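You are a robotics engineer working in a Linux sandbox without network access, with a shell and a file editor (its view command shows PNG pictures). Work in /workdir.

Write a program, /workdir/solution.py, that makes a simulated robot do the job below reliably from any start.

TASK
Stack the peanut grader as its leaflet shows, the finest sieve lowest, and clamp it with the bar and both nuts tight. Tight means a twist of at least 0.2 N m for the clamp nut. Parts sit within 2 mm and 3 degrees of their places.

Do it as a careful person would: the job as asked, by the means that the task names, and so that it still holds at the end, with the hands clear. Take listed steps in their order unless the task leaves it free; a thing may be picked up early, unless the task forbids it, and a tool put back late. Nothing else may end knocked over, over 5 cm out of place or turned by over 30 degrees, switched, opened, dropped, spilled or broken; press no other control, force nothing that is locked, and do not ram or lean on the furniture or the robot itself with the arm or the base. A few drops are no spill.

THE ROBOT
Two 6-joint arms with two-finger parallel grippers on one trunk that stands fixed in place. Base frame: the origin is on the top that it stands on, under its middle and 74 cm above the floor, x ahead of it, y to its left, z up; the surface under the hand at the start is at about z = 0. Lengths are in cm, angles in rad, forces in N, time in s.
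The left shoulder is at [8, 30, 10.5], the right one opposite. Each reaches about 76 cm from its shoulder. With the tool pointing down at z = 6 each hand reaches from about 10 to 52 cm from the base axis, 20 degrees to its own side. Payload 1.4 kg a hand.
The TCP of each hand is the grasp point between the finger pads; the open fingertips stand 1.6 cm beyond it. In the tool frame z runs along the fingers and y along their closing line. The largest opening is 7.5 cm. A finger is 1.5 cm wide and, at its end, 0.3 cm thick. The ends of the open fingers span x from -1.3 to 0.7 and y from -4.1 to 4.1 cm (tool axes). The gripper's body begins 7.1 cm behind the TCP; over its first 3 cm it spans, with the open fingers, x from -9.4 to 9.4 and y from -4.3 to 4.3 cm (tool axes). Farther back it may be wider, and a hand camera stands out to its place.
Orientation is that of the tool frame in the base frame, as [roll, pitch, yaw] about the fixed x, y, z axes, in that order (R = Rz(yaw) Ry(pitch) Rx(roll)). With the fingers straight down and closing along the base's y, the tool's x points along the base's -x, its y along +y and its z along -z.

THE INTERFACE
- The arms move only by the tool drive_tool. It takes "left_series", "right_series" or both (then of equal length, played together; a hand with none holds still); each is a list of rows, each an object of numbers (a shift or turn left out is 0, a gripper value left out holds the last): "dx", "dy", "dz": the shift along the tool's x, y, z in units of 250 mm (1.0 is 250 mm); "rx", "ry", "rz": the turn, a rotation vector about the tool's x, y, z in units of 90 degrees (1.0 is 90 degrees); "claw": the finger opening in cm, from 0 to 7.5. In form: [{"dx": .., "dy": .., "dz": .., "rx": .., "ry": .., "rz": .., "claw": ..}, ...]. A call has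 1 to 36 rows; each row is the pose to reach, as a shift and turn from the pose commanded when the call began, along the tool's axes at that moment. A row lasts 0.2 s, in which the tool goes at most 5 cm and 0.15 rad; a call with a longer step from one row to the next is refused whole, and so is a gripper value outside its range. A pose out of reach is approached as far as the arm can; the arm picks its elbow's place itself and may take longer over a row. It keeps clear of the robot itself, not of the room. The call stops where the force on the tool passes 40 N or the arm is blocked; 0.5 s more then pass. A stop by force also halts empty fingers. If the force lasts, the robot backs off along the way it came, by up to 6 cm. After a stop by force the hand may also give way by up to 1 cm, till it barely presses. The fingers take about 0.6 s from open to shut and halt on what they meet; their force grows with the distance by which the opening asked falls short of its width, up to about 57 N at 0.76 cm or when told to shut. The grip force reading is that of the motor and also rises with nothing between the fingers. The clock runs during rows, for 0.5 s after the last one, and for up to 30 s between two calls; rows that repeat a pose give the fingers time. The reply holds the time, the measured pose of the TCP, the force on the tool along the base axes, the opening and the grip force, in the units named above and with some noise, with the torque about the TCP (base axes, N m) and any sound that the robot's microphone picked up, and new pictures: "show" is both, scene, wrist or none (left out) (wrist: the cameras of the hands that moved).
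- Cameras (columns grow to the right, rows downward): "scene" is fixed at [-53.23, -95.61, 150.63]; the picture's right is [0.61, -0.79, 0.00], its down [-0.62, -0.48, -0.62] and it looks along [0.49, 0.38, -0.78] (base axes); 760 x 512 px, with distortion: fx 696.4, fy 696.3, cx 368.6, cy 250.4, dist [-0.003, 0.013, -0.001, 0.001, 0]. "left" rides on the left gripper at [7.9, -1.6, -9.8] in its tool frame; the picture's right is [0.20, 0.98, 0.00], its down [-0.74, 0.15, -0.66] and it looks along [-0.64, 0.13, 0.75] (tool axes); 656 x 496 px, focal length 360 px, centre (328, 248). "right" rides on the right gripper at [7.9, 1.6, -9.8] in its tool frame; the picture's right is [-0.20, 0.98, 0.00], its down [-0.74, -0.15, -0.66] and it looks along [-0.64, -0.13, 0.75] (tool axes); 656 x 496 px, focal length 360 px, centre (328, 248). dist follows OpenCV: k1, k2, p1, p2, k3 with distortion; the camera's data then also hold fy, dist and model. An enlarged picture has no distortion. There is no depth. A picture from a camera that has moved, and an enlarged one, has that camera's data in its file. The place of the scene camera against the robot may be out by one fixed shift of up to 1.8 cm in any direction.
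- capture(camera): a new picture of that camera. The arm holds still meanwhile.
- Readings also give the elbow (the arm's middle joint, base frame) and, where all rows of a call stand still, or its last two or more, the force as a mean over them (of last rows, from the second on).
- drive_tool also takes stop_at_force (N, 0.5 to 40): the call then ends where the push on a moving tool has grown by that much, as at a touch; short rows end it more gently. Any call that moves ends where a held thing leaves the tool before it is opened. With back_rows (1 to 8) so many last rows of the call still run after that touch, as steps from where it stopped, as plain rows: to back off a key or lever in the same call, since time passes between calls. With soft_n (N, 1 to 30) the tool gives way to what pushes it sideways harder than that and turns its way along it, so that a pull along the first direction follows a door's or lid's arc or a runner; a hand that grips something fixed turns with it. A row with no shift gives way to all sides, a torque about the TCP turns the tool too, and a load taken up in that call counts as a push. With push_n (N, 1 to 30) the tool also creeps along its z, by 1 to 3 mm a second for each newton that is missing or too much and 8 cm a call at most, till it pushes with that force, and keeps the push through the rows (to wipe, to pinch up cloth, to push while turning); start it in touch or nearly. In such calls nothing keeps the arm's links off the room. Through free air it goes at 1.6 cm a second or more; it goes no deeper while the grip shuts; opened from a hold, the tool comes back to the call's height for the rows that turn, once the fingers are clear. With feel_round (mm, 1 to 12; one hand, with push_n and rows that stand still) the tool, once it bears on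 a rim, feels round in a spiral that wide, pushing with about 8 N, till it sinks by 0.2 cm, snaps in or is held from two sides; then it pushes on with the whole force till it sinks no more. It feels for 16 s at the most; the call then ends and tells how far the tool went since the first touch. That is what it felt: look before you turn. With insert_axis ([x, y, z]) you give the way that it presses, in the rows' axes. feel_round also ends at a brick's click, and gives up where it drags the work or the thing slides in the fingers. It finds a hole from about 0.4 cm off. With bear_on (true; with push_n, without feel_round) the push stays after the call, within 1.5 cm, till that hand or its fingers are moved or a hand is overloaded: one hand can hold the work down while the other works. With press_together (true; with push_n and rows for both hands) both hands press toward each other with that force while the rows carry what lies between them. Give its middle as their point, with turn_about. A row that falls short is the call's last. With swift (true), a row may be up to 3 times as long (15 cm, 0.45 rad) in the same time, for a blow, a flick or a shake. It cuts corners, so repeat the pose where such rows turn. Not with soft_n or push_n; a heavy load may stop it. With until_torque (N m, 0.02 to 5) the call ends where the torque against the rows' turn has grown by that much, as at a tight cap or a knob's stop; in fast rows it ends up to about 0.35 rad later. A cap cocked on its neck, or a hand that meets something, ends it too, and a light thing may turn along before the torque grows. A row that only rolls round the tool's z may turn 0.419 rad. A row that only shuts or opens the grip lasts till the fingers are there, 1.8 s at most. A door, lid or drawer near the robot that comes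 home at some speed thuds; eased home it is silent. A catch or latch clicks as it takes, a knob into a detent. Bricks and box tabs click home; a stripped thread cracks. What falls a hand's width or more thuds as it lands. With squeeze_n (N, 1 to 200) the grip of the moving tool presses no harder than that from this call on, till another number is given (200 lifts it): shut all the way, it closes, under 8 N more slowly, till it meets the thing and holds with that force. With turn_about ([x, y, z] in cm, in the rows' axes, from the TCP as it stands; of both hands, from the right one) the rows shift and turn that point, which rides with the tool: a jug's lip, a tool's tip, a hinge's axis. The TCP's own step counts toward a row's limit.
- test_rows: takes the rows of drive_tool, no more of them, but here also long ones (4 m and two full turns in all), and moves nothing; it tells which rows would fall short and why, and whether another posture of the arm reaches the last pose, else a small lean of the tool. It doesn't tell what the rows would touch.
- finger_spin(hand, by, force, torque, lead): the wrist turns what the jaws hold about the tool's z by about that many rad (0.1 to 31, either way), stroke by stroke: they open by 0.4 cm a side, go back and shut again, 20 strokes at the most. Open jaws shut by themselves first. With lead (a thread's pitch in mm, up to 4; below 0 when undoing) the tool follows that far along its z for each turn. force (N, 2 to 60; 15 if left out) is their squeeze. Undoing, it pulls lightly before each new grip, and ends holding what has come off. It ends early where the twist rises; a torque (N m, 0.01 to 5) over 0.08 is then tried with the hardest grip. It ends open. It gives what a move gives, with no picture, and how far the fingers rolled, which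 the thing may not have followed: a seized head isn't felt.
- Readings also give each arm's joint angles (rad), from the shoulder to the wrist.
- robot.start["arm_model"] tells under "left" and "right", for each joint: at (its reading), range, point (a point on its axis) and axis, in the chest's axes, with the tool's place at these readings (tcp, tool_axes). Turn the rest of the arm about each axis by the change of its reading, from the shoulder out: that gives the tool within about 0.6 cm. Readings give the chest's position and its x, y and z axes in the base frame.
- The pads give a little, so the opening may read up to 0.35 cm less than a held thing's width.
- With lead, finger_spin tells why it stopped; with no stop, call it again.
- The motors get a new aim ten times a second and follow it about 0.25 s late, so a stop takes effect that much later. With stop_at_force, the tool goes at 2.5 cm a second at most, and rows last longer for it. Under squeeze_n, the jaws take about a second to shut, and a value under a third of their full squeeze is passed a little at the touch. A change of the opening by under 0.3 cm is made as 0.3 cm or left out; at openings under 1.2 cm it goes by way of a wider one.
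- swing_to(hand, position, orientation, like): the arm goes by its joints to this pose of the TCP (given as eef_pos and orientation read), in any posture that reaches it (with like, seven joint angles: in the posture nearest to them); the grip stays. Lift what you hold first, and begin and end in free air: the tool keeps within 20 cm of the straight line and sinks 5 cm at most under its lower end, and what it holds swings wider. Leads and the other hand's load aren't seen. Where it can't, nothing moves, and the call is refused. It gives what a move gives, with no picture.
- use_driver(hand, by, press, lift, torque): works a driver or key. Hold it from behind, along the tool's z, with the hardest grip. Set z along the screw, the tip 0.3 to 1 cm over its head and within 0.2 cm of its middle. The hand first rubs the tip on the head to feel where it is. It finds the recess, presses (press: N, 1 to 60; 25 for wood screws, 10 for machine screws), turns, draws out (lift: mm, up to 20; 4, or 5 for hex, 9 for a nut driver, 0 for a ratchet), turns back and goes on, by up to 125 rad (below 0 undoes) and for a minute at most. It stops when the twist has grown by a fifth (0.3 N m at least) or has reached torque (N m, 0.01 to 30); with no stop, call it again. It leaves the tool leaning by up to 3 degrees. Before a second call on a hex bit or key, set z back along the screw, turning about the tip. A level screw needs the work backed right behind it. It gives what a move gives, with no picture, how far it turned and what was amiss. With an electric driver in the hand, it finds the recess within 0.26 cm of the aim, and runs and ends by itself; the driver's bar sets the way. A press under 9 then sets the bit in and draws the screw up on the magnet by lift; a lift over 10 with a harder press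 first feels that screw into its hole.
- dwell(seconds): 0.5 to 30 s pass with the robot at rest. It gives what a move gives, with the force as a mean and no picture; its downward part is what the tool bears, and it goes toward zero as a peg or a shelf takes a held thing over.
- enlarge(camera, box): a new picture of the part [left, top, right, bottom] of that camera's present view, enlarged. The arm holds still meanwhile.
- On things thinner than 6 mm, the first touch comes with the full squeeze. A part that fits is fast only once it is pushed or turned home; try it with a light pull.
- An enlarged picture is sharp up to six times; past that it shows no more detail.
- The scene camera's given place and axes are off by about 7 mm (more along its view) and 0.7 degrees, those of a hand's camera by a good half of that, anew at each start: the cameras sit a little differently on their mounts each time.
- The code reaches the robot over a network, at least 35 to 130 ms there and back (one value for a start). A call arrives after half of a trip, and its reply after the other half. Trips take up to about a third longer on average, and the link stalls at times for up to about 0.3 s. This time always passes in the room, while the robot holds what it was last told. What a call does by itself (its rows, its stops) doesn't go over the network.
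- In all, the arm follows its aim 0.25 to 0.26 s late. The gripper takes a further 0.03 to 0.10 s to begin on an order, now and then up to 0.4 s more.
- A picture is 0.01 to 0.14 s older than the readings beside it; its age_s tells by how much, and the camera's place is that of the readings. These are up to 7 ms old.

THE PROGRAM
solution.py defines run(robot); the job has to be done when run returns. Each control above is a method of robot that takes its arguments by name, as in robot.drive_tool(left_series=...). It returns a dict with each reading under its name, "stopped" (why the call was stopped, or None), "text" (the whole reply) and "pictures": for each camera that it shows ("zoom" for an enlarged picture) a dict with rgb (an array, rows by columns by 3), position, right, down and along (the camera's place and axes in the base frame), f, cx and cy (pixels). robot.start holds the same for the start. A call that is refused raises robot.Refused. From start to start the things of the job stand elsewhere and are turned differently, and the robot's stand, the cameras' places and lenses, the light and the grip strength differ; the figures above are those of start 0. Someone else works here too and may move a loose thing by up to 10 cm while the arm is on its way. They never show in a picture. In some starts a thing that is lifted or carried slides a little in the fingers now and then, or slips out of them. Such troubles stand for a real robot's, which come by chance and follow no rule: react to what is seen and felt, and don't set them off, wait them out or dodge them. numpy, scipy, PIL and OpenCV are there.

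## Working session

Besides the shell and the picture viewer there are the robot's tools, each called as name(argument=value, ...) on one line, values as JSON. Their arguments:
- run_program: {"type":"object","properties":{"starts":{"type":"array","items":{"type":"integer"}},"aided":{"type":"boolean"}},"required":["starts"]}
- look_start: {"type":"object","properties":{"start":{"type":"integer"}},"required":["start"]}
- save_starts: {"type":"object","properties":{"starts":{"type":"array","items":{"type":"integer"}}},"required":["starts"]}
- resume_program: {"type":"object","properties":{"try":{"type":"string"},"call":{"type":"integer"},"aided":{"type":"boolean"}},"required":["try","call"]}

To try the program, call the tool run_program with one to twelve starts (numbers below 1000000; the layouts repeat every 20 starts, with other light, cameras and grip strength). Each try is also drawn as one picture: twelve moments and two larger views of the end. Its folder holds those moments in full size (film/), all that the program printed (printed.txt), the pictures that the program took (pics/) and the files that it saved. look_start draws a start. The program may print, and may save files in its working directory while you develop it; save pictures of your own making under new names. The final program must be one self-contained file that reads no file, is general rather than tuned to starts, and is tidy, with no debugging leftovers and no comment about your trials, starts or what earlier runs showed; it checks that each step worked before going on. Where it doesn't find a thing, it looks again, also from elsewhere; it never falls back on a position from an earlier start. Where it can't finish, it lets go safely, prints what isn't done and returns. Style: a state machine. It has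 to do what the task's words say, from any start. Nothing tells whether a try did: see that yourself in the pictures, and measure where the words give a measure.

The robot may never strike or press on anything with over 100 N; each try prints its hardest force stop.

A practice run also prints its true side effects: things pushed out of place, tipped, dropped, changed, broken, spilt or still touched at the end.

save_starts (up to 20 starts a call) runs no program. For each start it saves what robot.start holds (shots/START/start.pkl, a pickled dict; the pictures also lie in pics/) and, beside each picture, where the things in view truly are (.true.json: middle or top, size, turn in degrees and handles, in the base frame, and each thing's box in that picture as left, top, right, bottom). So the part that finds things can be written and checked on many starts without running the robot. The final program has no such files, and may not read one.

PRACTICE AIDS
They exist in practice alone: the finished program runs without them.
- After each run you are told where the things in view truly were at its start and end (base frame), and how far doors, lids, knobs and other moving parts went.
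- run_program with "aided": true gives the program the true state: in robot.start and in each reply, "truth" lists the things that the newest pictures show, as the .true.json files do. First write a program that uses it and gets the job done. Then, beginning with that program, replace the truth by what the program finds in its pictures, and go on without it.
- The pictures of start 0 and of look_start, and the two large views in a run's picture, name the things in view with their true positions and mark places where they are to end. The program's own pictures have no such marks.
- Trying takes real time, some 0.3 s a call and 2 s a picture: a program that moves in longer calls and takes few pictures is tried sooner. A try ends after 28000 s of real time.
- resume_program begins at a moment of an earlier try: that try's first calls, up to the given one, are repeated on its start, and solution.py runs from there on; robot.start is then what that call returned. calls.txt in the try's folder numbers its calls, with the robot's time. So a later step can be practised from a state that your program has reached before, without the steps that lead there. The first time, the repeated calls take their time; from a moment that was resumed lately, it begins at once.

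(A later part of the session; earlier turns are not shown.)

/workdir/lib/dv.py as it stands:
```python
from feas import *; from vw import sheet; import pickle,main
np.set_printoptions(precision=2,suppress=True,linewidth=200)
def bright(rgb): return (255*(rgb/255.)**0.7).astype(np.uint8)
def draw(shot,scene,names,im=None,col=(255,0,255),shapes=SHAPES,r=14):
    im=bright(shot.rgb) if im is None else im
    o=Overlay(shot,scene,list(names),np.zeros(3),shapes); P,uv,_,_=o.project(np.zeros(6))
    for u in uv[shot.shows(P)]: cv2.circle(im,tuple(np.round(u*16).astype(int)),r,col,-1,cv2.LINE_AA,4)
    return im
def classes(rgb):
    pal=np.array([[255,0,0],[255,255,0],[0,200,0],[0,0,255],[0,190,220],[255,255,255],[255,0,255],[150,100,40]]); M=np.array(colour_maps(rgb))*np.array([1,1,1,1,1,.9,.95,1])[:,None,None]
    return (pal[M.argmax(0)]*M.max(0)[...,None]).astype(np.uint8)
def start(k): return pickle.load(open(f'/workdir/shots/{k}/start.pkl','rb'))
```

```bash
cd /workdir && cat lib/seatm.py; cat dev_driver.py; cat lib/dev.py | head -200
```

```text
"""offline: precision of the seat inspection of rings and lid"""
import sys,re,glob; sys.path.insert(0,'/workdir/lib')
from vf import *
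from feas import from_truth
def cases():
    out=[]
    for d in sorted(glob.glob('/workdir/runs/04[256]*')):
        try: L=open(d+'/log.txt').read().split('\n')
        except: continue
        F=None; last={}
        for l in L:
            m_=re.match(r'\s+fit (\d+) s(\d+) (\w+)',l)
            if m_: last[m_[3]]=int(m_[1]); last['any']=int(m_[1])
            m_=re.match(r'\s+placed \[(\d+)\] (pan|blue|green|yellow|red|lid) \[',l)
            if m_:
                F=F or fits(d); n=m_[2]; sid,cam,scene,names,cov,frame,shapes,f=F[last[n]]
                T=from_truth(pickle.load(open(f'{d}/s{sid}.pkl','rb'))['truth'])
                if n in T and 'stand' in T and abs(T[n][2,3]-T['stand'][2,3]-PLATE_TOP-NESTING*STACK.index(n))<0.12:
                    out.append(dict(d=d,n=n,sid=sid,cam=cam,scene=scene,fit=f,true={k:T[k][:2,3]-T['stand'][:2,3] for k in STACK if k in T}))
    return out
def lateral(c,frame,stand=None):
    S=c['scene']['stand'] if stand is None else stand; p=apply(inverse(S),frame[:3,3]); return (S[:3,:3]@(p*[1,1,0]))[:2],p[2]
def fixed(c,sh,S,n,start,shapes=SHAPES):
    ch=S@inverse(c['scene']['stand']); sc={k:ch@v for k,v in c['scene'].items()}
    p=apply(inverse(c['scene']['stand']),start[:3,3]); g=S@flat(p[0],p[1],PLATE_TOP+NESTING*STACK.index(n))
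    cov=spread(0.15,0.003,0.02,0.01); R=np.kron(np.eye(2),S[:3,:3])
    return locate(sh,sc|{n:g},[n],R@cov@R.T,shapes=shapes)
def one(c):
    sh=load_shot(c['d'],c['sid'],c['cam']); n=c['n']; S=c['scene']['stand']
    a,z=lateral(c,c['fit'].frame); f=fixed(c,sh,S,n,c['fit'].frame); b,_=lateral(c,f.frame)
    ray=c['fit'].frame[:3,3]-c['cam'][:3,3]; h=ray[:2]/norm(ray[:2]); B=np.array([h,[-h[1],h[0]]]); t=c['true'][n]
    return np.r_[STACK.index(n),B@(a-t),B@(b-t),z-PLATE_TOP-NESTING*STACK.index(n),np.degrees(np.arcsin(-ray[2]/norm(ray))),norm(ray),f.matched]
if __name__=='__main__':
    from multiprocessing import Pool
    C=cases(); pickle.dump(C,open('/workdir/lib/seat_cases.pkl','wb'))
    with Pool(2) as p: R=np.array(p.map(one,C))
    for k in range(6):
        r=R[R[:,0]==k]; print(STACK[k],len(r),'free mean',r[:,1:3].mean(0),'sd',r[:,1:3].std(0).round(3).tolist(),'| fixed mean',r[:,3:5].mean(0),'sd',r[:,3:5].std(0).round(3).tolist(),'dz %.2f±%.2f elev %.0f dist %.0f m %.2f'%(r[:,5].mean(),r[:,5].std(),*r[:,6:].mean(0)))
    print('rms free',np.sqrt((R[:,1:3]**2).mean(0)).round(3).tolist(),'fixed',np.sqrt((R[:,3:5]**2).mean(0)).round(3).tolist())
    for c,r in zip(C,R):
        if max(norm(r[1:3]),norm(r[3:5]))>0.17: print(c['d'][-12:],c['n'],c['sid'],r[1:])
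import sys; sys.path.insert(0,'/workdir/lib')
from dev import *
def run(robot):
    drive(robot,lambda job,name: job.troubles>8 or time.time()-T0>5400 or sum(job.setbacks.values())>16,which(robot))
import sys,time,pickle,copy,traceback; sys.path.insert(0,'/workdir'); sys.path.insert(0,'/workdir/lib')
import main as m; from main import *
from feas import from_truth
np.set_printoptions(precision=2,suppress=True,linewidth=200)
STD=('t:','stops so far','left_','right_','chest','head pan','right joints allow','left joints allow')
LOG=None
def log(*a):
    global LOG
    if LOG is None: LOG=open('log.txt','w')
    print(*a,file=LOG,flush=True)
class Tap:
    def __init__(s,robot): s.r=robot; s.n=0; s.start=robot.start; s.Refused=robot.Refused; s.truth=robot.start.get('truth'); s.t=0
    def __getattr__(s,k):
        f=getattr(s.r,k)
        def g(**a):
            r=f(**a); s.n+=1; x=[l for l in r['text'].split('\n') if not l.startswith(STD) and l.strip() and 'picture' not in l]; s.truth=r.pop('truth',None) or s.truth; s.t=r.get('t',s.t)
            if k not in('capture','enlarge') and (x or r['stopped']): log(f'      [{s.n} {k}]',r['stopped'],' | '.join(x)[:300])
            return r
        return g
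SHOTS=[]
def extra(shot):
    a=getattr(shot,'arm',None)
    return a and dict(command=None if a.hand not in a.commands else joints_for(a.hand,a.commands[a.hand]),reply={k:v for k,v in a.reply.items() if k.startswith(a.hand)},mount=a.mount,given=a.given_mount,offsets=a.offsets,load=a.load and (a.load.name,a.load.frame))
def install(tap):
    init=Shot.__init__
    def shot_init(s,p,c,g):
        init(s,p,c,g); s.id=len(SHOTS); s.call=tap.n; s.truth=tap.truth; SHOTS.append(None)
    Shot.__init__=shot_init
    loc=m.locate
    def locate_(shot,scene,names,cov,frame=None,shapes=SHAPES,rough=False):
        f=loc(shot,scene,names,cov,frame,shapes,rough); f.shot=shot.id
        if SHOTS[shot.id] is None:
            SHOTS[shot.id]=1; pickle.dump(dict(jpg=cv2.imencode('.png',shot.rgb)[1],f=shot.focal,c=shot.centre+.5,gains=shot.gains,free=np.packbits(shot.free),hand=getattr(getattr(shot,'arm',None),'hand','scene'),truth=shot.truth,call=shot.call,joints=getattr(shot,'joints',None),extra=extra(shot)),open(f's{shot.id}.pkl','wb'))
        pickle.dump((shot.id,shot.camera,dict(scene),list(names),cov,frame,None if shapes is SHAPES else shapes,copy.copy(f)),open('fits.pkl','ab')); locate_.n+=1
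        log(f'        fit {locate_.n-1} s{shot.id} {names[0]}{"+" if len(names)>1 else ""} ev {f.evidence:.2f} cl {f.closeness:.2f} m {f.matched:.2f} seen {f.seen:.2f} step {f.step[:3]} {f.step[3:]/DEG}')
        return f
    locate_.n=0; m.locate=locate_
def errors(job,tap,names=None):
    if not tap.truth: return ''
    L=from_truth(tap.start['truth'])|from_truth(tap.truth) if not job.world.built else from_truth(tap.truth); out=[]
    L|={k:v for k,v in from_truth(tap.start['truth']).items() if k in NUTS and not job.world.built}
    for n,T in job.world.things.items():
        if names and n not in names: continue
        c=[L[k] for k in (NUTS if n in NUTS else [n]) if k in L]
        if c:
            e=min((T[:3,3]-x[:3,3] for x in c),key=norm); out.append(f'{n} {e}')
    return ' '.join(out)
def true_rel(tap,name):
    """true pose of a part in the true stand's axes"""
    if not tap.truth: return ''
    L=from_truth(tap.truth)
    c=[k for k in (NUTS if name in NUTS else [name]) if k in L]
    if 'stand' in L: tap.stand=L['stand']
    if not c or not hasattr(tap,'stand'): return ''
    k=max(c,key=lambda k:L[k][2,3]); return f'TRUE {apply(inverse(tap.stand),L[k][:3,3])} tilt {slant(L[k])/DEG:.0f}'
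def snapshot(job):
    w=job.world
    return dict(things=dict(w.things),built=list(w.built),state=job.eyes.calibration.state.copy(),cov=job.eyes.calibration.covariance.copy(),scene=job.eyes.scene_camera,sg=job.eyes.scene_gains,
      arms={h:dict(extra_lags=a.extra_lags.copy(),command=a.commands.get(h),load=a.load,gains=a.gains,given_mount=a.given_mount) for h,a in w.arms.items()},tight=list(job.tight),stops=dict(job.stops),name=job.name,pictures=job.robot.start['pictures'])
MOVES=[]; T0=time.time()
def instrument(tap,stop=None):
    def wrapm(cls,n,post):
        f=getattr(cls,n)
        def g(s,*a,**k):
            r=f(s,*a,**k); post(s,r,*a); return r
        g.__name__=n; setattr(cls,n,g)
    wrapm(Job,'sight',lambda s,r:log(f'    sight [{tap.n}] {r[:3]} {r[3:]/DEG} load {s.plan.arm.load.frame[:3,3]} F {s.plan.arm.reply[s.plan.arm.hand+"_wrist_force"]} {true_rel(tap,s.name)}'))
    wrapm(Eyes,'placed',lambda s,r,n,*a:log(f'    placed [{tap.n}] {n}',None if r is None else f'{r[:3,3]} tilt {slant(r)/DEG:.1f}',true_rel(tap,n)))
    wrapm(Arm,'shut',lambda s,r,*a:log(f'    shut [{tap.n}] {s.opening}'))
    pt=m.plan_transfer
    def pt_(*a,f=pt):
        p=f(*a); log(f'    plan {p.name} {p.arm.hand} lean {p.lean/DEG:.0f} side {p.side} pick {p.heading/DEG:.0f} place {to_params(p.goal@p.hold)[3:5]/DEG} final {p.final} goal {p.goal[:3,3]} slant {slant(p.goal)/DEG:.0f}'); return p
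    m.plan_transfer=pt_; pr=m.plan_righting; m.plan_righting=lambda *a:pt_(*a,f=pr)
    bs=m.best_stroke
    def bs_(*a):
        r=bs(*a); log(f'    stroke {r.arm.hand} lean {r.lean/DEG:.0f} {r.first/DEG:.0f}..{r.last/DEG:.0f} merit {r.merit:.1f}'); return r
    m.best_stroke=bs_
    ro=World.route
    def ro_(s,arm,goal,want):
        try: return ro(s,arm,goal,want)
        except Trouble:
            pickle.dump((s.things,s.built,{h:(a.tool,a.offsets,a.mount,a.opening,a.load) for h,a in s.arms.items()},arm.hand,goal,want),open(f'route{tap.n}.pkl','wb')); raise
    World.route=ro_
    fo=Arm.follow
    def fo_(s,t,free=True):
        fo(s,t,free)
        if not free and len(t)<=3 and s.opening<2.9 and s.load is None: log(f'    piece [{tap.n}] twist {s.twist} F {s.reply[s.hand+"_wrist_force"]} grip {s.reply[s.hand+"_grasp_force"]} lag {offset(s.tool,t[-1])[:3]} {offset(s.tool,t[-1])[5]/DEG:.1f}')
    Arm.follow=fo_
    wrapm(Arm,'feel_round',lambda s,r,*a:log(f'    felt [{tap.n}] t={tap.t:.0f}'))
    rl=Arm.relax
    def rl_(s):
        log(f'    relax [{tap.n}] twist {s.twist} F {s.reply[s.hand+"_wrist_force"]} grip {s.reply[s.hand+"_grasp_force"]}'); rl(s)
    Arm.relax=rl_
    wrapm(Job,'take_nut',lambda s,r:log(f'    idle {s.spin.idles} drift {s.spin.drift}'))
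    sd=Arm.send; se=Arm.settle
    def sd_(s,c,*a,**k):
        q0=s.joints; sd(s,c,*a,**k); MOVES.append((tap.n,s.hand,q0,joints_for(s.hand,np.asarray(c)),s.joints,getattr(s,'aim',None)))
    def se_(s,goal,*a):
        s.aim=joints_for(s.hand,goal)-s.offsets; n=tap.n; e0=offset(s.tool,goal); se(s,goal,*a); s.aim=None; e=offset(s.tool,goal)
        log(f'        settle {tap.n-n} calls {e0[:3]} -> {e[:3]} {e[3:]/DEG}')
    Arm.send=sd_; Arm.settle=se_
def drive(robot,stop=lambda job,name:False,resume=None):
    tap=Tap(robot)
    if resume: tap.start=dict(robot.start,pictures=pickle.load(open(resume,'rb')).get('pictures') or pickle.load(open('/workdir/shots/19/start.pkl','rb'))['pictures'])
    install(tap); instrument(tap); job=Job(tap); st=job.lift_hands; seq=[]
    if resume:
        S=pickle.load(open(resume,'rb')); w=job.world; w.things=S['things']; w.built=S['built']; job.tight=S['tight']; c=job.eyes.calibration; c.state=S['state']; c.covariance=S['cov']
        job.eyes.scene_camera=S['scene']; job.calibrated=True; job.eyes.scene_gains=S['sg']
        for h,a in w.arms.items(): a.__dict__.update(S['arms'][h])
        for n in ['stand']+w.built:
            T=w.things[n]; w.things[n]=flat(*T[:2,3],BOARD_TOP+PLATE_TOP+NESTING*STACK.index(n) if n in STACK else T[2,3],bearing(T[:3,0]))
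        c.publish(); st=job.choose
    try:
      while st is not None:
        nm=st.__name__
        if nm=='choose': pickle.dump(snapshot(job),open(f'snap{tap.n}.pkl','wb'))
        if stop(job,nm): break
        log(f'{nm} {job.name} [{tap.n}] t={tap.t:.0f} cpu={time.process_time():.0f} real={time.time()-T0:.0f}'); seq.append((nm,job.name))
        try: st=st()
        except (Trouble,tap.Refused) as e:
            log('  TROUBLE',e); print(f'[{tap.n}] {nm}: {e}'); job.trouble,st=e,job.recover
        if nm in('take_stock','survey'): log('  ',errors(job,tap,None if nm=='take_stock' else ['stand','board']),'MISSING',[n for n in PARTS if n not in job.world.things])
    except Exception: traceback.print_exc(file=sys.stdout); log(traceback.format_exc())
    pickle.dump(MOVES,open('moves.pkl','wb'))
    if tap.truth:
        tap.capture(camera='scene'); L=from_truth(tap.truth)
        if 'stand' in L: print('END',' '.join(f"{n[:3]} {apply(inverse(L['stand']),L[n][:3,3])+[0,0,.05]}" for n in PARTS if n in L))
    print('built',len(job.world.built),'tight',len(job.tight),'setbacks',job.setbacks,'calls',tap.n,'t',tap.t,f'cpu {time.process_time():.0f}')
    return job
def quick_nuts():
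    tn=Job.turn_nut
    def turn_nut(s):
        if s.spin.count<2: return tn(s)
        arm=s.spin.stroke.arm; s.see_nut(arm); s.tight.append(s.name); arm.line(shifted(arm.tool,2.5*UP)); return s.choose
    Job.turn_nut=turn_nut
def pack(sh): return dict(png=cv2.imencode('.png',sh.rgb)[1],f=sh.focal,c=sh.centre+.5,gains=sh.gains,free=np.packbits(sh.free),camera=sh.camera,hand=getattr(sh.arm,'hand','scene'))
def stock_dump():
    """stop after take_stock and save all that it works on"""
    sp=Eyes.spot; keep={}
    def spot(s,name,shots,*a):
        if not keep:
            s.robot.capture(camera='scene'); keep['x']=1
            pickle.dump(dict(shots=[pack(x) for x in shots],small=pack(s.overview(1)),things=dict(s.world.things),truth=s.robot.truth,arms={h:(a.tool,a.offsets,a.mount) for h,a in s.world.arms.items()}),open('stock.pkl','wb'))
        return sp(s,name,shots,*a)
    Eyes.spot=spot
def which(robot):
    """the snapshot that belongs to the moment this run was resumed from"""
    import glob,re
    t=robot.start.get('t',0)
    if t<1: return None
    here={h:np.array(robot.start[h+'_eef_pos']) for h in SIDE}; best=(9,None)
    for f in glob.glob('/workdir/runs/0[3-9]*/log.txt')+glob.glob('/workdir/runs/1*/log.txt'):
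        for n,tt in re.findall(r'^choose .*\[(\d+)\] t=(\d+)',open(f).read(),re.M):
            if abs(int(tt)-t)<1.1:
                p=f.replace('log.txt',f'snap{n}.pkl'); S=pickle.load(open(p,'rb'))
                d=sum(norm(S['arms'][h]['command'][:3,3]-here[h]) for h in SIDE if S['arms'][h]['command'] is not None)
                best=min(best,(d,p))
    print('resume',best); return best[1]
def force_find():
    """after the first stop of the bar on the knob, pretend that it was not seen"""
    rl=Job.release; done=[]
    def release(s):
        r=rl(s)
        if s.name=='bar' and not s.plan.final and s.plan.goal[2,3]>9 and not done: done.append(1); return s.find
        return r
    Job.release=release
def bias_bar(b):
    """spoil the lengthwise estimate of the bar over the studs"""
    st=Job.seat_tool
    def seat_tool(s,stand):
        return st(s,stand@flat(b,0,0) if s.name=='bar' and s.plan.final else stand)
    Job.seat_tool=seat_tool
def watch_strokes(limit=14,split=True):
    """enlarged scene pictures of the stack at each stage of a stroke"""
    ctx={}
    def snap(label):
        job=ctx.get('job')
        if job is None: return
        if 'box' not in ctx:
            whole=job.robot.start['pictures']['scene']; p=Shot(whole,job.eyes.scene_camera,job.eyes.scene_gains).pixels(job.world.things['stand'][:3,3][None]+[0,0,10])[0]
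            ctx['box']=np.r_[p-[76,51],p+[76,51]].tolist(); ctx['n']=0
        r=job.robot.enlarge(camera='scene',box=ctx['box']); a=ctx['arm']
        cv2.imwrite(f"w{ctx['n']:03d}.png",r['pictures']['zoom']['rgb'][...,::-1])
        L=from_truth(job.robot.truth); 
        log(f"  W {ctx['n']} {label} tool {a.tool[:3,3]} F {a.reply[a.hand+'_wrist_force']} T {a.reply[a.hand+'_wrist_torque']} "+' '.join(f"{n[:3]} {L[n][:3,3]}" for n in ('stand','lid','bar') if n in L))
        pickle.dump((ctx['n'],label,a.tool,a.commands.get(a.hand),a.reading,job.robot.truth,job.spin and job.spin.nut),open('watch.pkl','ab')); ctx['n']+=1
    def wrap_(n):
        f=getattr(Arm,n)
        def g(s,*a,**k):
            ctx['arm']=s
            if n=='follow' and split and ctx.get('job') and k.get('free')==False and len(a[0])>8 and ctx['job'].spin.count%2==0:
                for part in np.array_split(np.asarray(a[0]),4): f(s,part,**k); snap('part')
                return
            r=f(s,*a,**k); snap(n); return r
        setattr(Arm,n,g)
    for n in('shut','follow','relax','open'): wrap_(n)
    tn=Job.turn_nut
    def turn_nut(s):
        if s.spin.count>=limit: return None
        ctx['job']=s; ctx['arm']=s.spin.stroke.arm; snap('start'); return tn(s)
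```

```bash
cd /workdir && sed -n 325,428p src/80_job.py
```

```text
        return COLLAR if self.name == "pan" else SKIRT if self.name in STACK else POST_TOP - self.plan.goal[2, 3]

    def standing(self, error):
        """How far above its goal the load's highest side stands, given the step that would take it there."""
        return min(SHAPES[self.name].radius, POST_X) * norm(error[3:5]) - error[2]

    @staticmethod
    def astray(error):
        """How far at most the bar's holes are from the studs, given the step that would take it to its goal."""
        return norm([norm(error[:2]), POST_X * error[5]]) + 0.4 * min(norm(error[:2]), POST_X * abs(error[5]))

    def align(self):
        """Hover just above the goal till the picture shows the part square over it, or the bar beside it."""
        arm, name = self.plan.arm, self.name
        on_studs = self.plan.final and name not in STACK
        hover, tolerance = (self.gap() + 0.45) * UP, 0.08 if on_studs else 0.12
        if on_studs and name == "bar":
            hover, tolerance = (self.gap() + BAR_HOVER) * UP + beside(arm.hand, self.target), 0.3
        elif on_studs:
            hover += self.nut_aim()
        for attempt in range(7):
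            error = self.sight(sure=name != "bar") + np.r_[hover, 0, 0, 0]
            is_square = norm(error[3:]) < (1.2 + 0.4 * attempt) * DEG
            if is_square and norm(error[:2]) < tolerance + 0.015 * attempt and abs(error[2]) < 0.25:
                break
            if norm(error[:3]) > 0.4:
                arm.line(shifted(self.target, hover), 0.6)
            arm.settle(shifted(self.target, hover), 0.05, 5)
        return self.lower if not on_studs else self.thread if name == "bar" else self.start_nut

    def lower(self):
        """Bring the part down onto its seat and check that it got there."""
        arm = self.plan.arm
        arm.line(shifted(self.target, -0.35 * UP), 0.3, free=False)
        self.eyes.calibration.loosen(0.05, 0.3 * DEG)
        if self.plan.final:
            self.plan.goal = flat(0, 0, self.plan.goal[2, 3])
        error = self.sight()
        if self.standing(error) > max(0.3, self.gap() - 0.12):
            return self.try_again(error)
        if self.name in STACK[1:] and norm(error[:2]) > 0.1:
            return self.centre
        arm.relax()
        return self.release

    def centre(self):
        """Hold a part that has gone in just off its seat, and bring it onto the stand's axis."""
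        arm = self.plan.arm
        arm.line(shifted(self.target, 0.2 * UP), 0.3, free=False)
        for _ in range(2):
            arm.settle(shifted(self.target, 0.2 * UP), 0.05, 5)
            error = self.sight()
            if norm(error[:2]) < 0.09 and error[2] > -0.4:
                break
        return self.release if error[2] > -0.45 else self.try_again(error)

    def try_again(self, error):
        """Lift a part that did not go in clear of its seat."""
        self.note_setback()
        rise = self.gap() + 1.2 + error[2] + SHAPES[self.name].radius * norm(error[3:5])
        self.plan.arm.line(shifted(self.plan.arm.tool, max(rise, 1.2) * UP), 0.5)
        self.plan.troubles += 1
        if self.plan.troubles > 4:
            raise Trouble(f"the {self.name} does not go in")
        return self.align

    def thread(self):
        """Press the bar lightly onto the studs' tips; till it sinks, slide it lengthwise, which the picture tells least well."""
        arm, gap = self.plan.arm, self.gap()
        arm.line(shifted(self.target, (gap + BAR_HOVER) * UP), 0.6)
        for height in (1.1, 0.5, 0.5, 0.5):
            arm.settle(shifted(self.target, (gap + height) * UP), 0.05, 6)
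            error = self.sight(sure=False)
            if height < 1 and self.astray(error) < 0.12:
                break
        self.eyes.calibration.loosen(0.05, 0.3 * DEG)
        for slide in (0, 0.35, 0, -0.35, -0.7, -0.35, 0, 0.35, 0.7):
            if self.astray(error) > 0.7 + abs(slide) or norm(error[3:5]) > 5 * DEG:
                break
            lengthwise, across = (self.target @ arm.load.frame)[:3, :2].T
            aim = slide * lengthwise + 0.5 * (error[:3] @ across) * across
            arm.line(shifted(self.target, (gap - 0.7) * UP + aim), 0.15, free=False)
            error = self.sight(sure=False)
            if -error[2] < gap + 0.03 and self.standing(error) > gap - 0.15:
                arm.line(shifted(arm.tool, -0.9 * UP), 0.15, free=False)
                error = self.sight(sure=False)
            if self.standing(error) < gap - 0.15:
                return self.let_down
        return self.feel_for_studs if self.plan.troubles > 1 else self.try_again(error)

    def let_down(self):
        """Lower the bar along the studs in steps, as long as both its ends follow."""
        arm, error = self.plan.arm, self.sight(sure=False)
        for height in (self.gap() - 1.1, 0.6, 0.0):
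            if self.astray(error) > 0.8:
                return self.try_again(error)
            beyond_play = error[:2] - nearest_within(error[:2], np.zeros(2), 0.1)
            arm.line(shifted(self.target, np.r_[-beyond_play, height]), 0.2, free=False)
            error = self.sight(sure=False)
            if self.standing(error) > height + 0.9:
                return self.feel_for_studs
        arm.relax()
        return self.release
```

```bash
cd /workdir && cat src/50_vision.py | sed -n 1,260p
```

```text
# ---------------------------------------------------------------------------------------------------
# Vision: shapes are laid over pictures, scored by their edges and colours, and fitted

DIRECTIONS = 8
GRADIENT_STEP = np.float32(1e-4)
COLOURS = ("red", "yellow", "green", "blue", "slate", "steel", "black", "wood")
TINTS = {"pan": (35, 0.15), "blue": (223, 0.55), "green": (110, 0.5), "yellow": (44, 0.85), "red": (4, 0.8)}


def ramp(value, zero, one):
    return np.clip((value - zero) / (one - zero), 0, 1)


def white_balance(rgb):
    """Gains that make the pale parts of a picture grey."""
    pixels = rgb.reshape(-1, 3).astype(np.float32) + 1
    pale = pixels[(pixels.min(1) > 0.76 * pixels.max(1)) & (pixels.max(1) > 90) & (pixels.max(1) < 250)]
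    if len(pale) < 2000:
        return np.ones(3, np.float32)
    return np.median(pale.mean(1, keepdims=True) / pale, axis=0)


def colour_maps(rgb):
    """How well each pixel matches each of COLOURS, from 0 to 1."""
    hue, saturation, value = cv2.split(cv2.cvtColor(cv2.GaussianBlur(rgb.astype(np.float32) / 255, (0, 0), 1.0),
                                                    cv2.COLOR_RGB2HSV))

    def near(middle, width):
        return ramp(np.abs(wrap(hue - middle, 360)), width + 8, width)

    lit = ramp(value, 0.06, 0.12)
    yellow = near(50, 11) * ramp(saturation + 0.02 * (hue - 42), 0.72, 0.86) * lit
    surround = cv2.resize(cv2.blur(cv2.dilate(value[::4, ::4], np.ones((15, 15))), (9, 9)), value.shape[::-1])
    dark = ramp(value / np.maximum(surround, 0.35), 0.42, 0.28)
    return [near(0, 11) * ramp(saturation, 0.45, 0.6) * lit, yellow,
            near(112, 32) * ramp(saturation, 0.33, 0.47) * lit, near(222, 18) * ramp(saturation, 0.25, 0.55) * lit,
            near(205, 40) * ramp(saturation, 0.03, 0.12) * ramp(saturation, 0.62, 0.5) * ramp(value, 0.8, 0.65) * lit,
            ramp(saturation, 0.36, 0.22) * (1 - dark), dark * ramp(saturation * value, 0.14, 0.07),
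            near(35, 12) * ramp(saturation, 0.22, 0.34) * (1 - yellow) * lit]


def camera_pose(picture):
    left, _, right = np.linalg.svd(np.column_stack([picture["right"], picture["down"], picture["along"]]))
    return pose(left @ right, picture["position"])


class Shot:
    """A picture with its camera's pose; parts that the robot covers can be blanked."""

    def __init__(self, picture, camera, gains):
        self.rgb, self.focal, self.camera, self.gains = picture["rgb"], picture["f"], camera, gains
        self.centre = np.array([picture["cx"], picture["cy"]]) - 0.5
        smooth = cv2.GaussianBlur(np.log(self.rgb.astype(np.float32) + 20), (0, 0), 0.9)
        self.gradient = [(cv2.Scharr(smooth, -1, dx, 1 - dx) / 32 / GRADIENT_STEP).astype(np.int16) for dx in (1, 0)]
        self.free = np.pad(np.ones(np.subtract(self.rgb.shape[:2], 6), np.uint8), 3)
        self.pyramid = []
        self.arm = self.joints = None

    def pixels(self, points):
        local = apply(inverse(self.camera), points)
        return self.centre + self.focal * local[..., :2] / np.maximum(local[..., 2:], 0.5)

    def depth(self, points):
        return (points - self.camera[:3, 3]) @ self.camera[:3, 2]

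    def shows(self, points):
        column, row = np.clip(np.round(self.pixels(points)), 0, np.subtract(self.free.shape[::-1], 1)).astype(int).T
        return (self.free[row, column] > 0) & (self.depth(points) > 2)

    def silhouette(self, points, border):
        """Which pixels the convex hull of some points covers, with a border."""
        hull, mask = cv2.convexHull(self.pixels(points).astype(np.int32)), np.zeros_like(self.free)
        cv2.fillConvexPoly(mask, hull, 1)
        return cv2.polylines(mask, [hull], True, 1, 2 * border) > 0

    def blank_balls(self, balls):
        for ball, pixel, depth in zip(balls, self.pixels(balls[:, :3]), self.depth(balls[:, :3])):
            if depth > 2 * ball[3]:
                cv2.circle(self.free, pixel.astype(int).tolist(), int(self.focal * ball[3] / depth), 0, -1)

    def maps(self, level):
        """Evidence for each edge direction and colour, at the picture's size halved level times."""
        if not self.pyramid:
            gradient = [part * GRADIENT_STEP for part in self.gradient]
            edges = [edge_strength(*gradient, np.cos(angle), np.sin(angle))[0]
                     for angle in np.linspace(0, np.pi, DIRECTIONS, endpoint=False, dtype=np.float32)]
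            edges = [(edge / (edge + 0.04) * self.free).astype(np.float32) for edge in edges]
            colours, free = colour_maps(self.rgb * self.gains), self.free.astype(np.float32)
            for _ in range(6):
                edges = [cv2.dilate(edge, np.ones((3, 3))) for edge in edges]
                soft = np.array([cv2.GaussianBlur(edge, (0, 0), 1.0) for edge in edges])
                layers = np.concatenate([soft - 0.5 * soft.mean(0) - 0.15, np.array(colours) - 0.5]) * free
                self.pyramid.append(np.pad((100 * layers).astype(np.int8), ((0, 0), (1, 1), (1, 1))))
                edges = [edge[::2, ::2] for edge in edges]
                colours, free = [cv2.pyrDown(colour.astype(np.float32)) for colour in colours], cv2.pyrDown(free)
        return self.pyramid[min(level, 5)], 2 ** min(level, 5)

    def nearest_edges(self, pixels, normals, reach):
        """For each pixel, how far along its normal an edge lies, and how clear that edge is."""
        shifts = np.arange(-reach - 1, reach + 1.01, 0.5)
        where = (pixels[:, None] + normals[:, None] * shifts[:, None]).astype(np.float32)
        gradient = [cv2.remap(part, where, None, cv2.INTER_LINEAR) * GRADIENT_STEP for part in self.gradient]
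        strength, across = edge_strength(*gradient, normals[:, None, :1], normals[:, None, 1:])
        peaks = np.zeros_like(strength)
        peaks[:, 2:-2] = strength[:, 2:-2] * (across[:, 2:-2] >= across[:, 3:-1]) * (across[:, 2:-2] > across[:, 1:-3])
        clear = peaks / (peaks + 0.03) * (peaks > 0.008)
        rows, best = np.arange(len(pixels)), np.maximum((clear * np.exp(-(shifts / reach) ** 2)).argmax(1), 2)
        before, peak, after = (across[rows, best + step] for step in (-2, 0, 2))
        fine = np.clip(0.5 * (after - before) / np.maximum(2 * peak - before - after, 1e-6), -0.5, 0.5)
        return shifts[best] + fine, clear[rows, best]


def edge_strength(dx, dy, cos, sin):
    across, along = (np.sqrt(np.einsum("...i,...i", part, part)) for part in (dx * cos + dy * sin, dx * sin - dy * cos))
    return np.maximum(across - 1.3 * along, 0), across


class Overlay:
    """What a shot would show of some things in a scene, moved as one about a pivot.

    A cropped one leaves out what lies beyond the picture, so that nothing is gained by moving into view.
    """

    def __init__(self, shot, scene, names, pivot, shapes=SHAPES, cropped=False):
        self.shot, self.pivot, self.precision = shot, pose(np.eye(3), pivot), shapes[names[0]].precision
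        eye = shot.camera[:3, 3]
        rows, layers, weights = [], [], []
        for name in names:
            shape, frame = shapes[name], scene[name]
            lines = shape.edges + [flanks(tube, apply(inverse(frame), eye), count) for tube, count in shape.outlines]
            for label, part in [("edge", np.vstack(lines))] + list(shape.spots.items()):
                rows.append(np.hstack([apply(frame, part[:, :3]), part[:, 3:] @ frame[:3, :3].T]))
                layer = -1 if label.endswith("edge") else DIRECTIONS + COLOURS.index(label.split()[-1])
                weight = (2.5 if layer < 0 else 1.0) * (-0.5 if label.startswith("not") else 1.0)
                layers.append(np.full(len(part), layer))
                weights.append(np.full(len(part), weight))
        rows, layers, weights = np.vstack(rows), np.concatenate(layers), np.concatenate(weights)
        own = np.ones(len(rows), bool)
        for name in names:
            own &= ~hidden(shapes[name].solids, scene[name], rows[:, :3], eye)
        for layer, weight in set(zip(layers, weights)):
            group = (layers == layer) & (weights == weight)
            weights[group] /= max(1, (group & own).sum())
        self.edge_count = (own & (layers < 0) & (weights > 0)).sum()
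        for name in set(scene) - set(names) - {"board"}:
            own &= ~hidden(shapes[name].solids, scene[name], rows[:, :3], eye)
        own &= shot.depth(rows[:, :3]) > 2
        if cropped:
            own &= (np.abs(shot.pixels(rows[:, :3]) - shot.centre) < np.divide(shot.free.shape[::-1], 2) + 15).all(1)
        self.points, self.tangents = rows[own, :3] - pivot, rows[own, 3:]
        self.layers, self.weights = layers[own], weights[own]
        self.is_edge = self.layers < 0
        normals = self.project(np.zeros(6))[2]
        self.layers[self.is_edge] = np.round(bearing(normals) * DIRECTIONS / np.pi) % DIRECTIONS
        self.is_edge &= self.weights > 0

    def project(self, step):
        """The edge points' places, pixels and normals, and how their pixels move along these with the step."""
        frame, shot = nudged(self.pivot, step), self.shot
        points = apply(frame, self.points[self.is_edge])
        pixels = shot.pixels(points)
        normals = (shot.pixels(points + 0.01 * self.tangents[self.is_edge] @ frame[:3, :3].T) - pixels)[:, ::-1] * [1, -1]
        normals /= norm(normals)[:, None] + 1e-12
        rates = np.column_stack([normals * shot.focal, -((pixels - shot.centre) * normals).sum(1)])
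        rates = rates @ shot.camera[:3, :3].T / np.maximum(shot.depth(points), 2)[:, None]
        return points, pixels, normals, np.hstack([rates, np.cross(points - frame[:3, 3], rates)])

    def evidence(self, steps, tolerance, colour=1.0):
        """How much the picture's edges, and its colours by that share, speak for each step, allowing for so many pixels."""
        maps, scale = self.shot.maps(int(max(0, round(np.log2(tolerance / 2)))))
        lens = np.column_stack([np.eye(3)[:, :2] * self.shot.focal / scale, [*(self.shot.centre / scale + 1.5), 1]])
        matrices = (lens @ (inverse(self.shot.camera) @ nudged(self.pivot, steps))[:, :3]).astype(np.float32)
        homogeneous = np.vstack([self.points.T, np.ones(len(self.points))]).astype(np.float32)
        u, v, w = (matrices[:, row] @ homogeneous for row in range(3))
        w = np.maximum(w, 0.5)
        _, height, width = maps.shape
        cells = np.clip(v / w, 0, height - 1).astype(np.int32) * width + np.clip(u / w, 0, width - 1).astype(np.int32)
        weights = np.where(self.layers < DIRECTIONS, 0.01, 0.01 * colour) * self.weights
        return maps.ravel()[cells + (self.layers * height * width).astype(np.int32)] @ weights.astype(np.float32)

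    def is_other_ring(self, name, step):
        """Whether the wall's hue and saturation are nearer to those of another ring than to those of the one named."""
        points = apply(nudged(self.pivot, step), self.points[(self.layers >= DIRECTIONS) & (self.weights > 0)])
        column, row = self.shot.pixels(points[self.shot.shows(points)]).round().astype(int).T
        if name not in TINTS or len(row) < 6:
            return False
        rgb = np.median(self.shot.rgb[row, column], axis=0) * self.shot.gains / 255
        hue, saturation, _ = cv2.cvtColor(np.float32([[rgb]]), cv2.COLOR_RGB2HSV)[0, 0]
        apart = {ring: abs(tint[1] * np.exp(1j * (tint[0] - hue) * DEG) - saturation) for ring, tint in TINTS.items()}
        return apart[name] > min(apart.values()) + 0.1

    def polish(self, step, prior, reaches=(4, 3, 2, 2)):
        """Fit the edges from a nearby step; prior is the inverse covariance of steps about zero."""
        information, matched = prior, np.zeros(0)
        for reach in reaches:
            points, pixels, normals, rates = self.project(step)
            shown = self.shot.shows(points)
            if shown.sum() < 8:
                return Fit(step, np.linalg.inv(prior))
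            noise = np.hypot(0.6, self.precision * self.shot.focal / self.shot.depth(points[shown]))
            gaps, clear = self.shot.nearest_edges(pixels[shown], normals[shown], max(reach, round(np.median(noise))))
            rates, change = rates[shown], np.zeros(6)
            for _ in range(3):
                misfit = (gaps - rates @ change) / noise
                weights = clear / noise ** 2 / (1 + (2 * misfit / reach) ** 2) * min(1, 40 / len(gaps))
                information = prior + rates.T @ (rates * weights[:, None])
                change = np.linalg.solve(information, rates.T @ (weights * gaps) - prior @ step)
            step = offset(self.pivot, nudged(nudged(self.pivot, step), change))
            matched = np.minimum(1, 2 * clear) * (np.abs(misfit) < 1.5)
        evidence, sharpness = (self.evidence(step[None], 2 * np.median(noise), colour)[0] for colour in (1.0, 0.25))
        return Fit(step, np.linalg.inv(information), evidence, sharpness, matched.mean(), len(matched) / self.edge_count)

    def swarm(self, covariance, metric, colour):
        """The steps that the picture speaks for most, narrowed down from coarse to fine."""
        prior, tolerance = np.linalg.inv(covariance), 2.0
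        while np.linalg.det(np.eye(6) + covariance @ metric / tolerance ** 2) > 60 ** 2:
            tolerance *= 2
        steps = 1.2 * RANDOM.normal(size=(2500, 6)) @ np.linalg.cholesky(covariance).T
        while tolerance >= 2:
            jitter = np.linalg.cholesky(np.linalg.inv(2 * prior + 2 * metric / tolerance ** 2)).T
            for scale in (1.0, 0.6):
                scores = self.evidence(steps, tolerance, colour) - unlikeliness(steps, prior)
                best = steps[np.argsort(-scores)[:60 if tolerance > 2 else 20]]
                children = best[RANDOM.integers(len(best), size=700)] + scale * RANDOM.normal(size=(700, 6)) @ jitter
                steps = np.vstack([best, children])
            tolerance /= 2
        return list(best[::4])

    def neighbours(self, step, prior, metric):
        """Promising steps a few pixels from this one and from each other; edges that run side by side are easily mixed up."""
        jitter = np.linalg.cholesky(np.linalg.inv(prior / 4 + metric / 6)).T
        steps = step + RANDOM.normal(size=(1500, 6)) @ jitter * RANDOM.uniform(0.3, 1.5, (1500, 1))
        chosen = [step]
        for other in steps[np.argsort(unlikeliness(steps, prior) - self.evidence(steps, 2, 0.0))[:300]]:
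            apart = chosen - other
            if len(chosen) <= 8 and ((apart @ metric) * apart).sum(1).min() > 1.5 ** 2:
                chosen.append(other)
        return chosen[1:]


def unlikeliness(steps, prior):
    return 0.004 * ((steps @ prior) * steps).sum(-1)


@dataclass
class Fit:
    """A step of a shape, its covariance, the evidence for it, and the shares of edges matched and in view.

    Evidence and merit tell what a thing is; sharpness and closeness, which trust colours less, tell just where.
    """
    step: np.ndarray
    covariance: np.ndarray
    evidence: float = -1.0
    sharpness: float = -1.0
    matched: float = 0.0
    seen: float = 0.0
    frame: np.ndarray = None
    mistaken: bool = False

    @property
```

```bash
cd /workdir && cat lib/stacktrack.py; ls -d runs/04[0-9]*; for d in runs/04[2567]*; do echo $d $(grep -c TRUE $d/log.txt); done; cat lib/vf.py | head -30
```

```text
import sys,glob,pickle,re; sys.path.insert(0,'/workdir/lib')
from dev import *
for run in sys.argv[1:]:
    d=glob.glob(f'/workdir/runs/{run}*')[0]; last=None; known={}; print(run)
    states=[(int(n),s) for s,n in re.findall(r'^(\w+ [\w ]+) \[(\d+)\]',open(d+'/log.txt').read(),re.M)]
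    for f in sorted(glob.glob(d+'/s[0-9]*.pkl'),key=lambda f:int(f.split('/s')[-1][:-4])):
        S=pickle.load(open(f,'rb'))
        if not S['truth']: continue
        known|=from_truth(S['truth'])
        if 'lid' not in known or known['lid'][2,3]<15 or norm(known['lid'][:2,3]-known['stand'][:2,3])>1 or known['lid'][2,3]>16.45: continue
        b=np.array(known['stand'][:2,3]); base=b if last is None else base
        now=' '.join(f"{n[:3]}({known[n][0,3]-base[0]:+.1f},{known[n][1,3]-base[1]:+.1f},{bearing(known[n][:3,0])/DEG:.0f})" for n in ('stand',)+STACK+('bar',) if n in known and norm(known[n][:2,3]-b)<1).replace('+0.0','0').replace('-0.0','0').replace('0.','.')
        if now!=last: print('  ',S['call'],[s for n,s in states if n<S['call']][-1][:16],now)
        last=now
runs/040_start60
runs/040_start62
runs/040_start70
runs/040_start78
runs/040_start83
runs/040_start86
runs/040_start87
runs/041_start101
runs/041_start118
runs/042_start104
runs/042_start105
runs/042_start109
runs/042_start112
runs/042_start113
runs/042_start117
runs/042_start126
runs/043_start105
runs/044_start105
runs/045_start109
runs/045_start140
runs/045_start142
runs/045_start143
runs/045_start147
runs/045_start151
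runs/045_start154
runs/046_start129
runs/046_start133
runs/046_start148
runs/046_start150
runs/046_start155
runs/046_start156
runs/046_start159
runs/047_start112
runs/047_start140
runs/047_start147
runs/047_start150
runs/048_start129
runs/049_start201
runs/049_start203
runs/049_start209
runs/049_start210
runs/049_start212
runs/049_start213
runs/049_start217
runs/042_start104 90
runs/042_start105 95
runs/042_start109 13
runs/042_start112 129
runs/042_start113 121
runs/042_start117 95
runs/042_start126 109
runs/045_start109 74
runs/045_start140 96
runs/045_start142 99
runs/045_start143 140
runs/045_start147 91
runs/045_start151 83
runs/045_start154 85
runs/046_start129 100
runs/046_start133 102
runs/046_start148 95
runs/046_start150 134
runs/046_start155 90
runs/046_start156 139
runs/046_start159 84
runs/047_start112 0
runs/047_start140 0
runs/047_start147 0
runs/047_start150 0
"""usage: vf.py RUN [-c] fit ids | sID ...   (-c: crop round the fit)"""
import sys,glob; sys.path.insert(0,'/workdir/lib')
from dv import *
def rundir(r):
    g=sorted(glob.glob(f'/workdir/runs/{r}*')); return g[-1]
def fits(d):
    out=[]; f=open(d+'/fits.pkl','rb')
    while True:
        try: out.append(pickle.load(f))
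        except EOFError: return out
def load_shot(d,sid,cam):
    s=pickle.load(open(f'{d}/s{sid}.pkl','rb')); rgb=cv2.imdecode(s['jpg'],1)
    sh=Shot(dict(rgb=rgb,f=s['f'],cx=s['c'][0],cy=s['c'][1]),cam,s['gains']); sh.free=np.unpackbits(s['free'])[:rgb.shape[0]*rgb.shape[1]].reshape(rgb.shape[:2]); sh.meta=s; return sh
def picture(d,F,i,crop=False,raw=False):
    sid,cam,scene,names,cov,frame,shapes,fit=F[i]; shapes=shapes or SHAPES; sh=load_shot(d,sid,cam)
    fr=scene[names[0]] if frame is None else frame; mv=nudged(fr,fit.step)@inverse(fr)
    after=scene|{n:mv@scene[n] for n in names}
    im=bright(sh.rgb); im=(im*(0.75+0.25*sh.free[...,None])).astype(np.uint8)
    if not raw:
        im=draw(sh,scene,names,im,(0,255,255),shapes,8); im=draw(sh,after,names,im,(255,0,255),shapes,12)
    if crop:
        uv=Overlay(sh,{n:after[n] for n in names},names,np.zeros(3),shapes).project(np.zeros(6))[1]
        uv=np.clip(uv,0,im.shape[1::-1]); c=(uv.min(0)+uv.max(0))/2; h=max(np.ptp(uv,axis=0).max()*0.7,40)
        k=250/h; im=cv2.warpAffine(im,np.array([[k,0,250-k*c[0]],[0,k,250-k*c[1]]]),(500,500),flags=cv2.INTER_CUBIC)
    return im,f'{i} s{sid} {names[0]} ev{fit.evidence:.2f} m{fit.matched:.2f} s{fit.seen:.2f}'
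if __name__=='__main__':
    d=rundir(sys.argv[1]); F=fits(d); a=[x for x in sys.argv[2:] if not x.startswith('-')]; ims=[]; L=[]
    for x in a:
        if x[0]=='s': im,l=bright(load_shot(d,int(x[1:]),np.eye(4)).rgb),x
        else: im,l=picture(d,F,int(x),'-c' in sys.argv,'-r' in sys.argv)
```

```bash
cd /workdir && sed -n 260,362p src/50_vision.py; sed -n 1,110p src/20_shapes.py
```

```text
    @property
    def merit(self):
        return self.evidence + 1.5 * self.matched * self.seen

    @property
    def closeness(self):
        return self.sharpness + 1.5 * self.matched * self.seen


def spread(shift, lift, tilt, yaw):
    return np.diag(np.square([shift, shift, lift, tilt * DEG, tilt * DEG, yaw * DEG]))


def locate(shot, scene, names, covariance, frame=None, shapes=SHAPES, rough=False):
    """Find things near their places in the scene; covariance is that of the frame that they move with."""
    frame = scene[names[0]] if frame is None else frame
    overlay = Overlay(shot, scene, names, frame[:3, 3], shapes, cropped=names == ["bar"] and not rough)
    prior = np.linalg.inv(covariance)
    points, _, _, rates = overlay.project(np.zeros(6))
    inside = norm(shot.pixels(points) - shot.centre) < 1.3 * norm(shot.centre)
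    if inside.sum() < 8:
        return Fit(np.zeros(6), covariance, frame=frame)
    metric = rates[inside].T @ rates[inside] / inside.sum()

    def worth(fit):
        return (fit.merit if rough else fit.closeness) - unlikeliness(fit.step, prior)

    steps = overlay.swarm(covariance, metric, 1.0) + ([] if rough else overlay.swarm(covariance, metric, 0.0))
    fit = max((overlay.polish(step, prior) for step in steps), key=worth)
    if not rough:
        fit = max([fit] + [overlay.polish(step, prior, (3, 2, 2)) for step in overlay.neighbours(fit.step, prior, metric)], key=worth)
    found = nudged(frame, fit.step)
    moved = scene | {name: found @ inverse(frame) @ scene[name] for name in names}
    last = Overlay(shot, moved, names, found[:3, 3], shapes)
    last.points = apply(pose(frame[:3, :3] @ found[:3, :3].T, np.zeros(3)), last.points)
    last.tangents, last.pivot = last.tangents @ found[:3, :3] @ frame[:3, :3].T, overlay.pivot
    fit = last.polish(fit.step, prior, (3, 2, 2))
    fit.frame, fit.mistaken = nudged(frame, fit.step), last.is_other_ring(names[0], fit.step)
    return fit


def attitudes(name, tumbled=False):
    """The orientations in which to look for a thing: upright, or if it is round also leaning, on its side and upside down."""
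    if name == "board":
        return turn(2, np.arange(80, 101, 2.5) * DEG)
    if not SHAPES[name].round:
        return turn(2, np.arange(-90, 90, 7.5) * DEG)
    rings = ((0, 1), (18, 6), (45, 8), (90, 12), (160, 6), (180, 1)) if tumbled else ((0, 1),)
    return np.concatenate([turn(2, np.arange(count) * 2 * np.pi / count) @ turn(1, tilt * DEG) for tilt, count in rings])


def scan(shots, name, middle, half, z, count=4, tumbled=False, world=None):
    """The likeliest poses of a thing at height z within a rectangle, best first.

    With a world, z counts from the board or the table, and only places that are open to the thing count.
    """
    shape = SHAPES[name]
    pace = min(1.0, 0.3 * shape.radius) * (2 if name == "board" else 1)
    cell = 14.0
    across = np.arange(pace / 2 - cell / 2, cell / 2, pace)
    steps = np.zeros((len(across) ** 2, 6))
    steps[:, :2] = np.column_stack(grid(across, across))
    hits = []
    counts = np.ceil(2 * np.asarray(half) / cell)
    for x, y in zip(*grid(*(centre + cell * (np.arange(n) - (n - 1) / 2) for centre, n in zip(middle, counts)))):
        place = np.array([x, y, z])
        views = [(shot, 1.0) for shot in shots]
        if world is not None:
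            steps[:, 2] = BOARD_TOP * (edge_gap(world.things["board"], place + steps[:, :3]) > -0.4 * shape.radius)
            views = [(shot, clarity(shot, place + steps[:, :3])) for shot in shots]
            views = [(shot, weights) for shot, weights in views if weights.max() > 0.1]
        for rot in attitudes(name, tumbled) if views else ():
            sag = (shape.radius if shape.round else 0) * norm(rot[:2, 2]) + shape.height * max(0, -rot[2, 2])
            frame, scores = pose(rot, place + sag * UP), 0
            for shot, weights in views:
                tolerance = max(2.0, 0.8 * pace * shot.focal / max(norm(place - shot.camera[:3, 3]), 12))
                scores += weights * Overlay(shot, {name: frame}, [name], place).evidence(steps, tolerance)
            frames = shifted(frame, steps[:, :3])
            scores *= (world is None or world.is_open(name, frames)) / (0.5 + sum(weights for _, weights in views))
            hits += [(scores[index], frames[index]) for index in np.argsort(-scores)[:3] if scores[index] > 0]
    poses = []
    for _, frame in sorted(hits, key=lambda hit: -hit[0])[:300]:
        if len(poses) < count and all(norm(offset(frame, kept) * [1, 1, 0, 7, 7, 7]) > 2.5 for kept in poses):
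            poses.append(frame)
    return poses


def finger_shape(opening):
    """The outline of the two fingers, in the tool's frame."""
    corners = np.array([[0.68, -0.04, 1.31], [-0.58, -0.03, 1.22], [-4.66, 0.2, -3.31], [0.71, 0.26, 1.5],
                        [0.73, 0.76, -1.3], [0.69, 2.39, -5.11], [0.73, 0.34, -5.51]]) + [0, opening / 2, 0]
    lines = ((0, 1, 5), (1, 2, 20), (3, 4, 16), (4, 5, 20), (0, 6, 10))
    return Shape([], [segment(corners[a] * [1, side, 1], corners[b] * [1, side, 1], count)
                      for side in (1, -1) for a, b, count in lines], [], {})


def gripper_hulls(opening):
    """Convex pieces that cover the gripper as its own camera sees it, in the tool's frame."""
    levels = ((1.6, -0.6, 0.3), (-1.3, -2.9, 0.78), (-5.4, -6.5, 2.65), (-6.5, -7.5, 2.75))
    hulls = [[(x, side * (opening / 2 + y), z) for z, far, thick in pair for x in (0.73, far) for y in (0, thick)]
             for side in (1, -1) for pair in zip(levels, levels[1:])]
    half = max(4.3, opening / 2 + 2.7)
    return [np.array(hull) for hull in hulls + [list(zip(*grid([0.75, -9.4], [-half, half], [-5.6, -7.5])))]]
# ---------------------------------------------------------------------------------------------------
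# The things. Each has its origin in the middle of its underside; stand and bar lie along their x.

BOARD_TOP, BOARD_HALF = 1.2, np.array([38.0, 17.0])
POST_X, POST_TOP, SHOULDER, PLATE_TOP, COLLAR = 7.0, 20.3, 18.0, 1.4, 0.5
RING_HEIGHT, SKIRT, WALL_MIDDLE = 3.4, 0.65, 4.85
LID_HEIGHT, BAR_HEIGHT, NUT_HEIGHT, NUT_RADIUS = 2.8, 1.2, 1.4, 1.4
BAR_CORNERS = vector(*grid([-8.6, 8.6], [-1.2, 1.2], [0, BAR_HEIGHT]))
STACK = ("pan", "blue", "green", "yellow", "red", "lid")
SIEVES = STACK[1:-1]
NUTS = ("first nut", "second nut")
PARTS = STACK + ("bar",) + NUTS


@dataclass
class Box:
    half_x: float
    half_y: float
    low: float
    high: float

    def distance(self, x, y, z):
        return outside(np.abs(x) - self.half_x, np.abs(y) - self.half_y, np.maximum(self.low - z, z - self.high))

    def blocks(self, points, rays, near, far):
        for axis, half in enumerate((self.half_x, self.half_y)):
            near, far = clip_rays(points[:, axis], rays[:, axis], -half, half, near, far)
        return near < far


@dataclass
class Tube:
    inner: float
    outer: float
    low: float
    high: float
    x: float = 0.0

    def distance(self, x, y, z):
        radius = np.hypot(x - self.x, y)
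        across = np.maximum(radius - self.outer, self.inner - radius) if self.inner else radius - self.outer
        return outside(across, np.maximum(self.low - z, z - self.high))

    def blocks(self, points, rays, near, far):
        start = points[:, :2] - [self.x, 0]
        a, b, c = (rays[:, :2] ** 2).sum(1), (start * rays[:, :2]).sum(1), (start ** 2).sum(1)
        root = np.sqrt(np.maximum(b * b - a * (c - (self.outer - GRAZE) ** 2), 0))
        near, far = np.maximum(near, (-b - root) / a), np.minimum(far, (-b + root) / a)
        widest = np.maximum(near * (a * near + 2 * b), far * (a * far + 2 * b)) + c
        return (near < far) & (widest > (self.inner + GRAZE) ** 2 * (self.inner > 0))


GRAZE = 0.04


def outside(*gaps):
    """The signed distance from a solid, given the gaps to it along its axes."""
    return np.sqrt(sum(np.maximum(gap, 0) ** 2 for gap in gaps)) + np.minimum(np.max(gaps, axis=0), 0)


def clip_rays(start, rate, low, high, near, far):
    first, last = (low + GRAZE - start) / rate, (high - GRAZE - start) / rate
    return np.maximum(near, np.minimum(first, last)), np.minimum(far, np.maximum(first, last))


def circle(radius, z, count, x=0.0):
    """Edge points as rows of place and direction."""
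    angle = (np.arange(count) + 0.5) * 2 * np.pi / count
    return vector(x + radius * np.cos(angle), radius * np.sin(angle), z, -np.sin(angle), np.cos(angle), 0)


def segment(start, end, count):
    start, way = np.array(start, float), np.subtract(end, start)
    places = start + (np.arange(count)[:, None] + 0.5) / count * way
    return np.hstack([places, np.tile(way / norm(way), (count, 1))])


def rectangle(half_x, half_y, z, count_x, count_y):
    return np.vstack([segment([-half_x, s * half_y, z], [half_x, s * half_y, z], count_x) for s in (1, -1)]
                     + [segment([s * half_x, -half_y, z], [s * half_x, half_y, z], count_y) for s in (1, -1)])


def flanks(tube, eye, count):
    """The two lines that bound a tube as the eye sees it."""
    toward = eye[:2] - [tube.x, 0]
    angles = bearing(toward) + np.array([1, -1]) * np.arccos(min(1, tube.outer / (norm(toward) + 1e-9)))
    return np.vstack([segment([x, y, tube.low], [x, y, tube.high], count)
                      for x, y in zip(tube.x + tube.outer * np.cos(angles), tube.outer * np.sin(angles))])


@dataclass
class Shape:
    """Solids for collisions and occlusion, edges and coloured spots for vision, balls for carrying."""
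    solids: list
    edges: list
    outlines: list
    spots: dict
    balls: np.ndarray = None
    height: float = 0.0
    radius: float = 0.0
    round: bool = True
    precision: float = 0.025


def rim_balls(z, size):
    return np.column_stack([circle(5 - size, z, 28)[:, :3], np.full(28, size)])


def ring_shape(colour):
    wall = Tube(4.71, 5.0, SKIRT, RING_HEIGHT)
```

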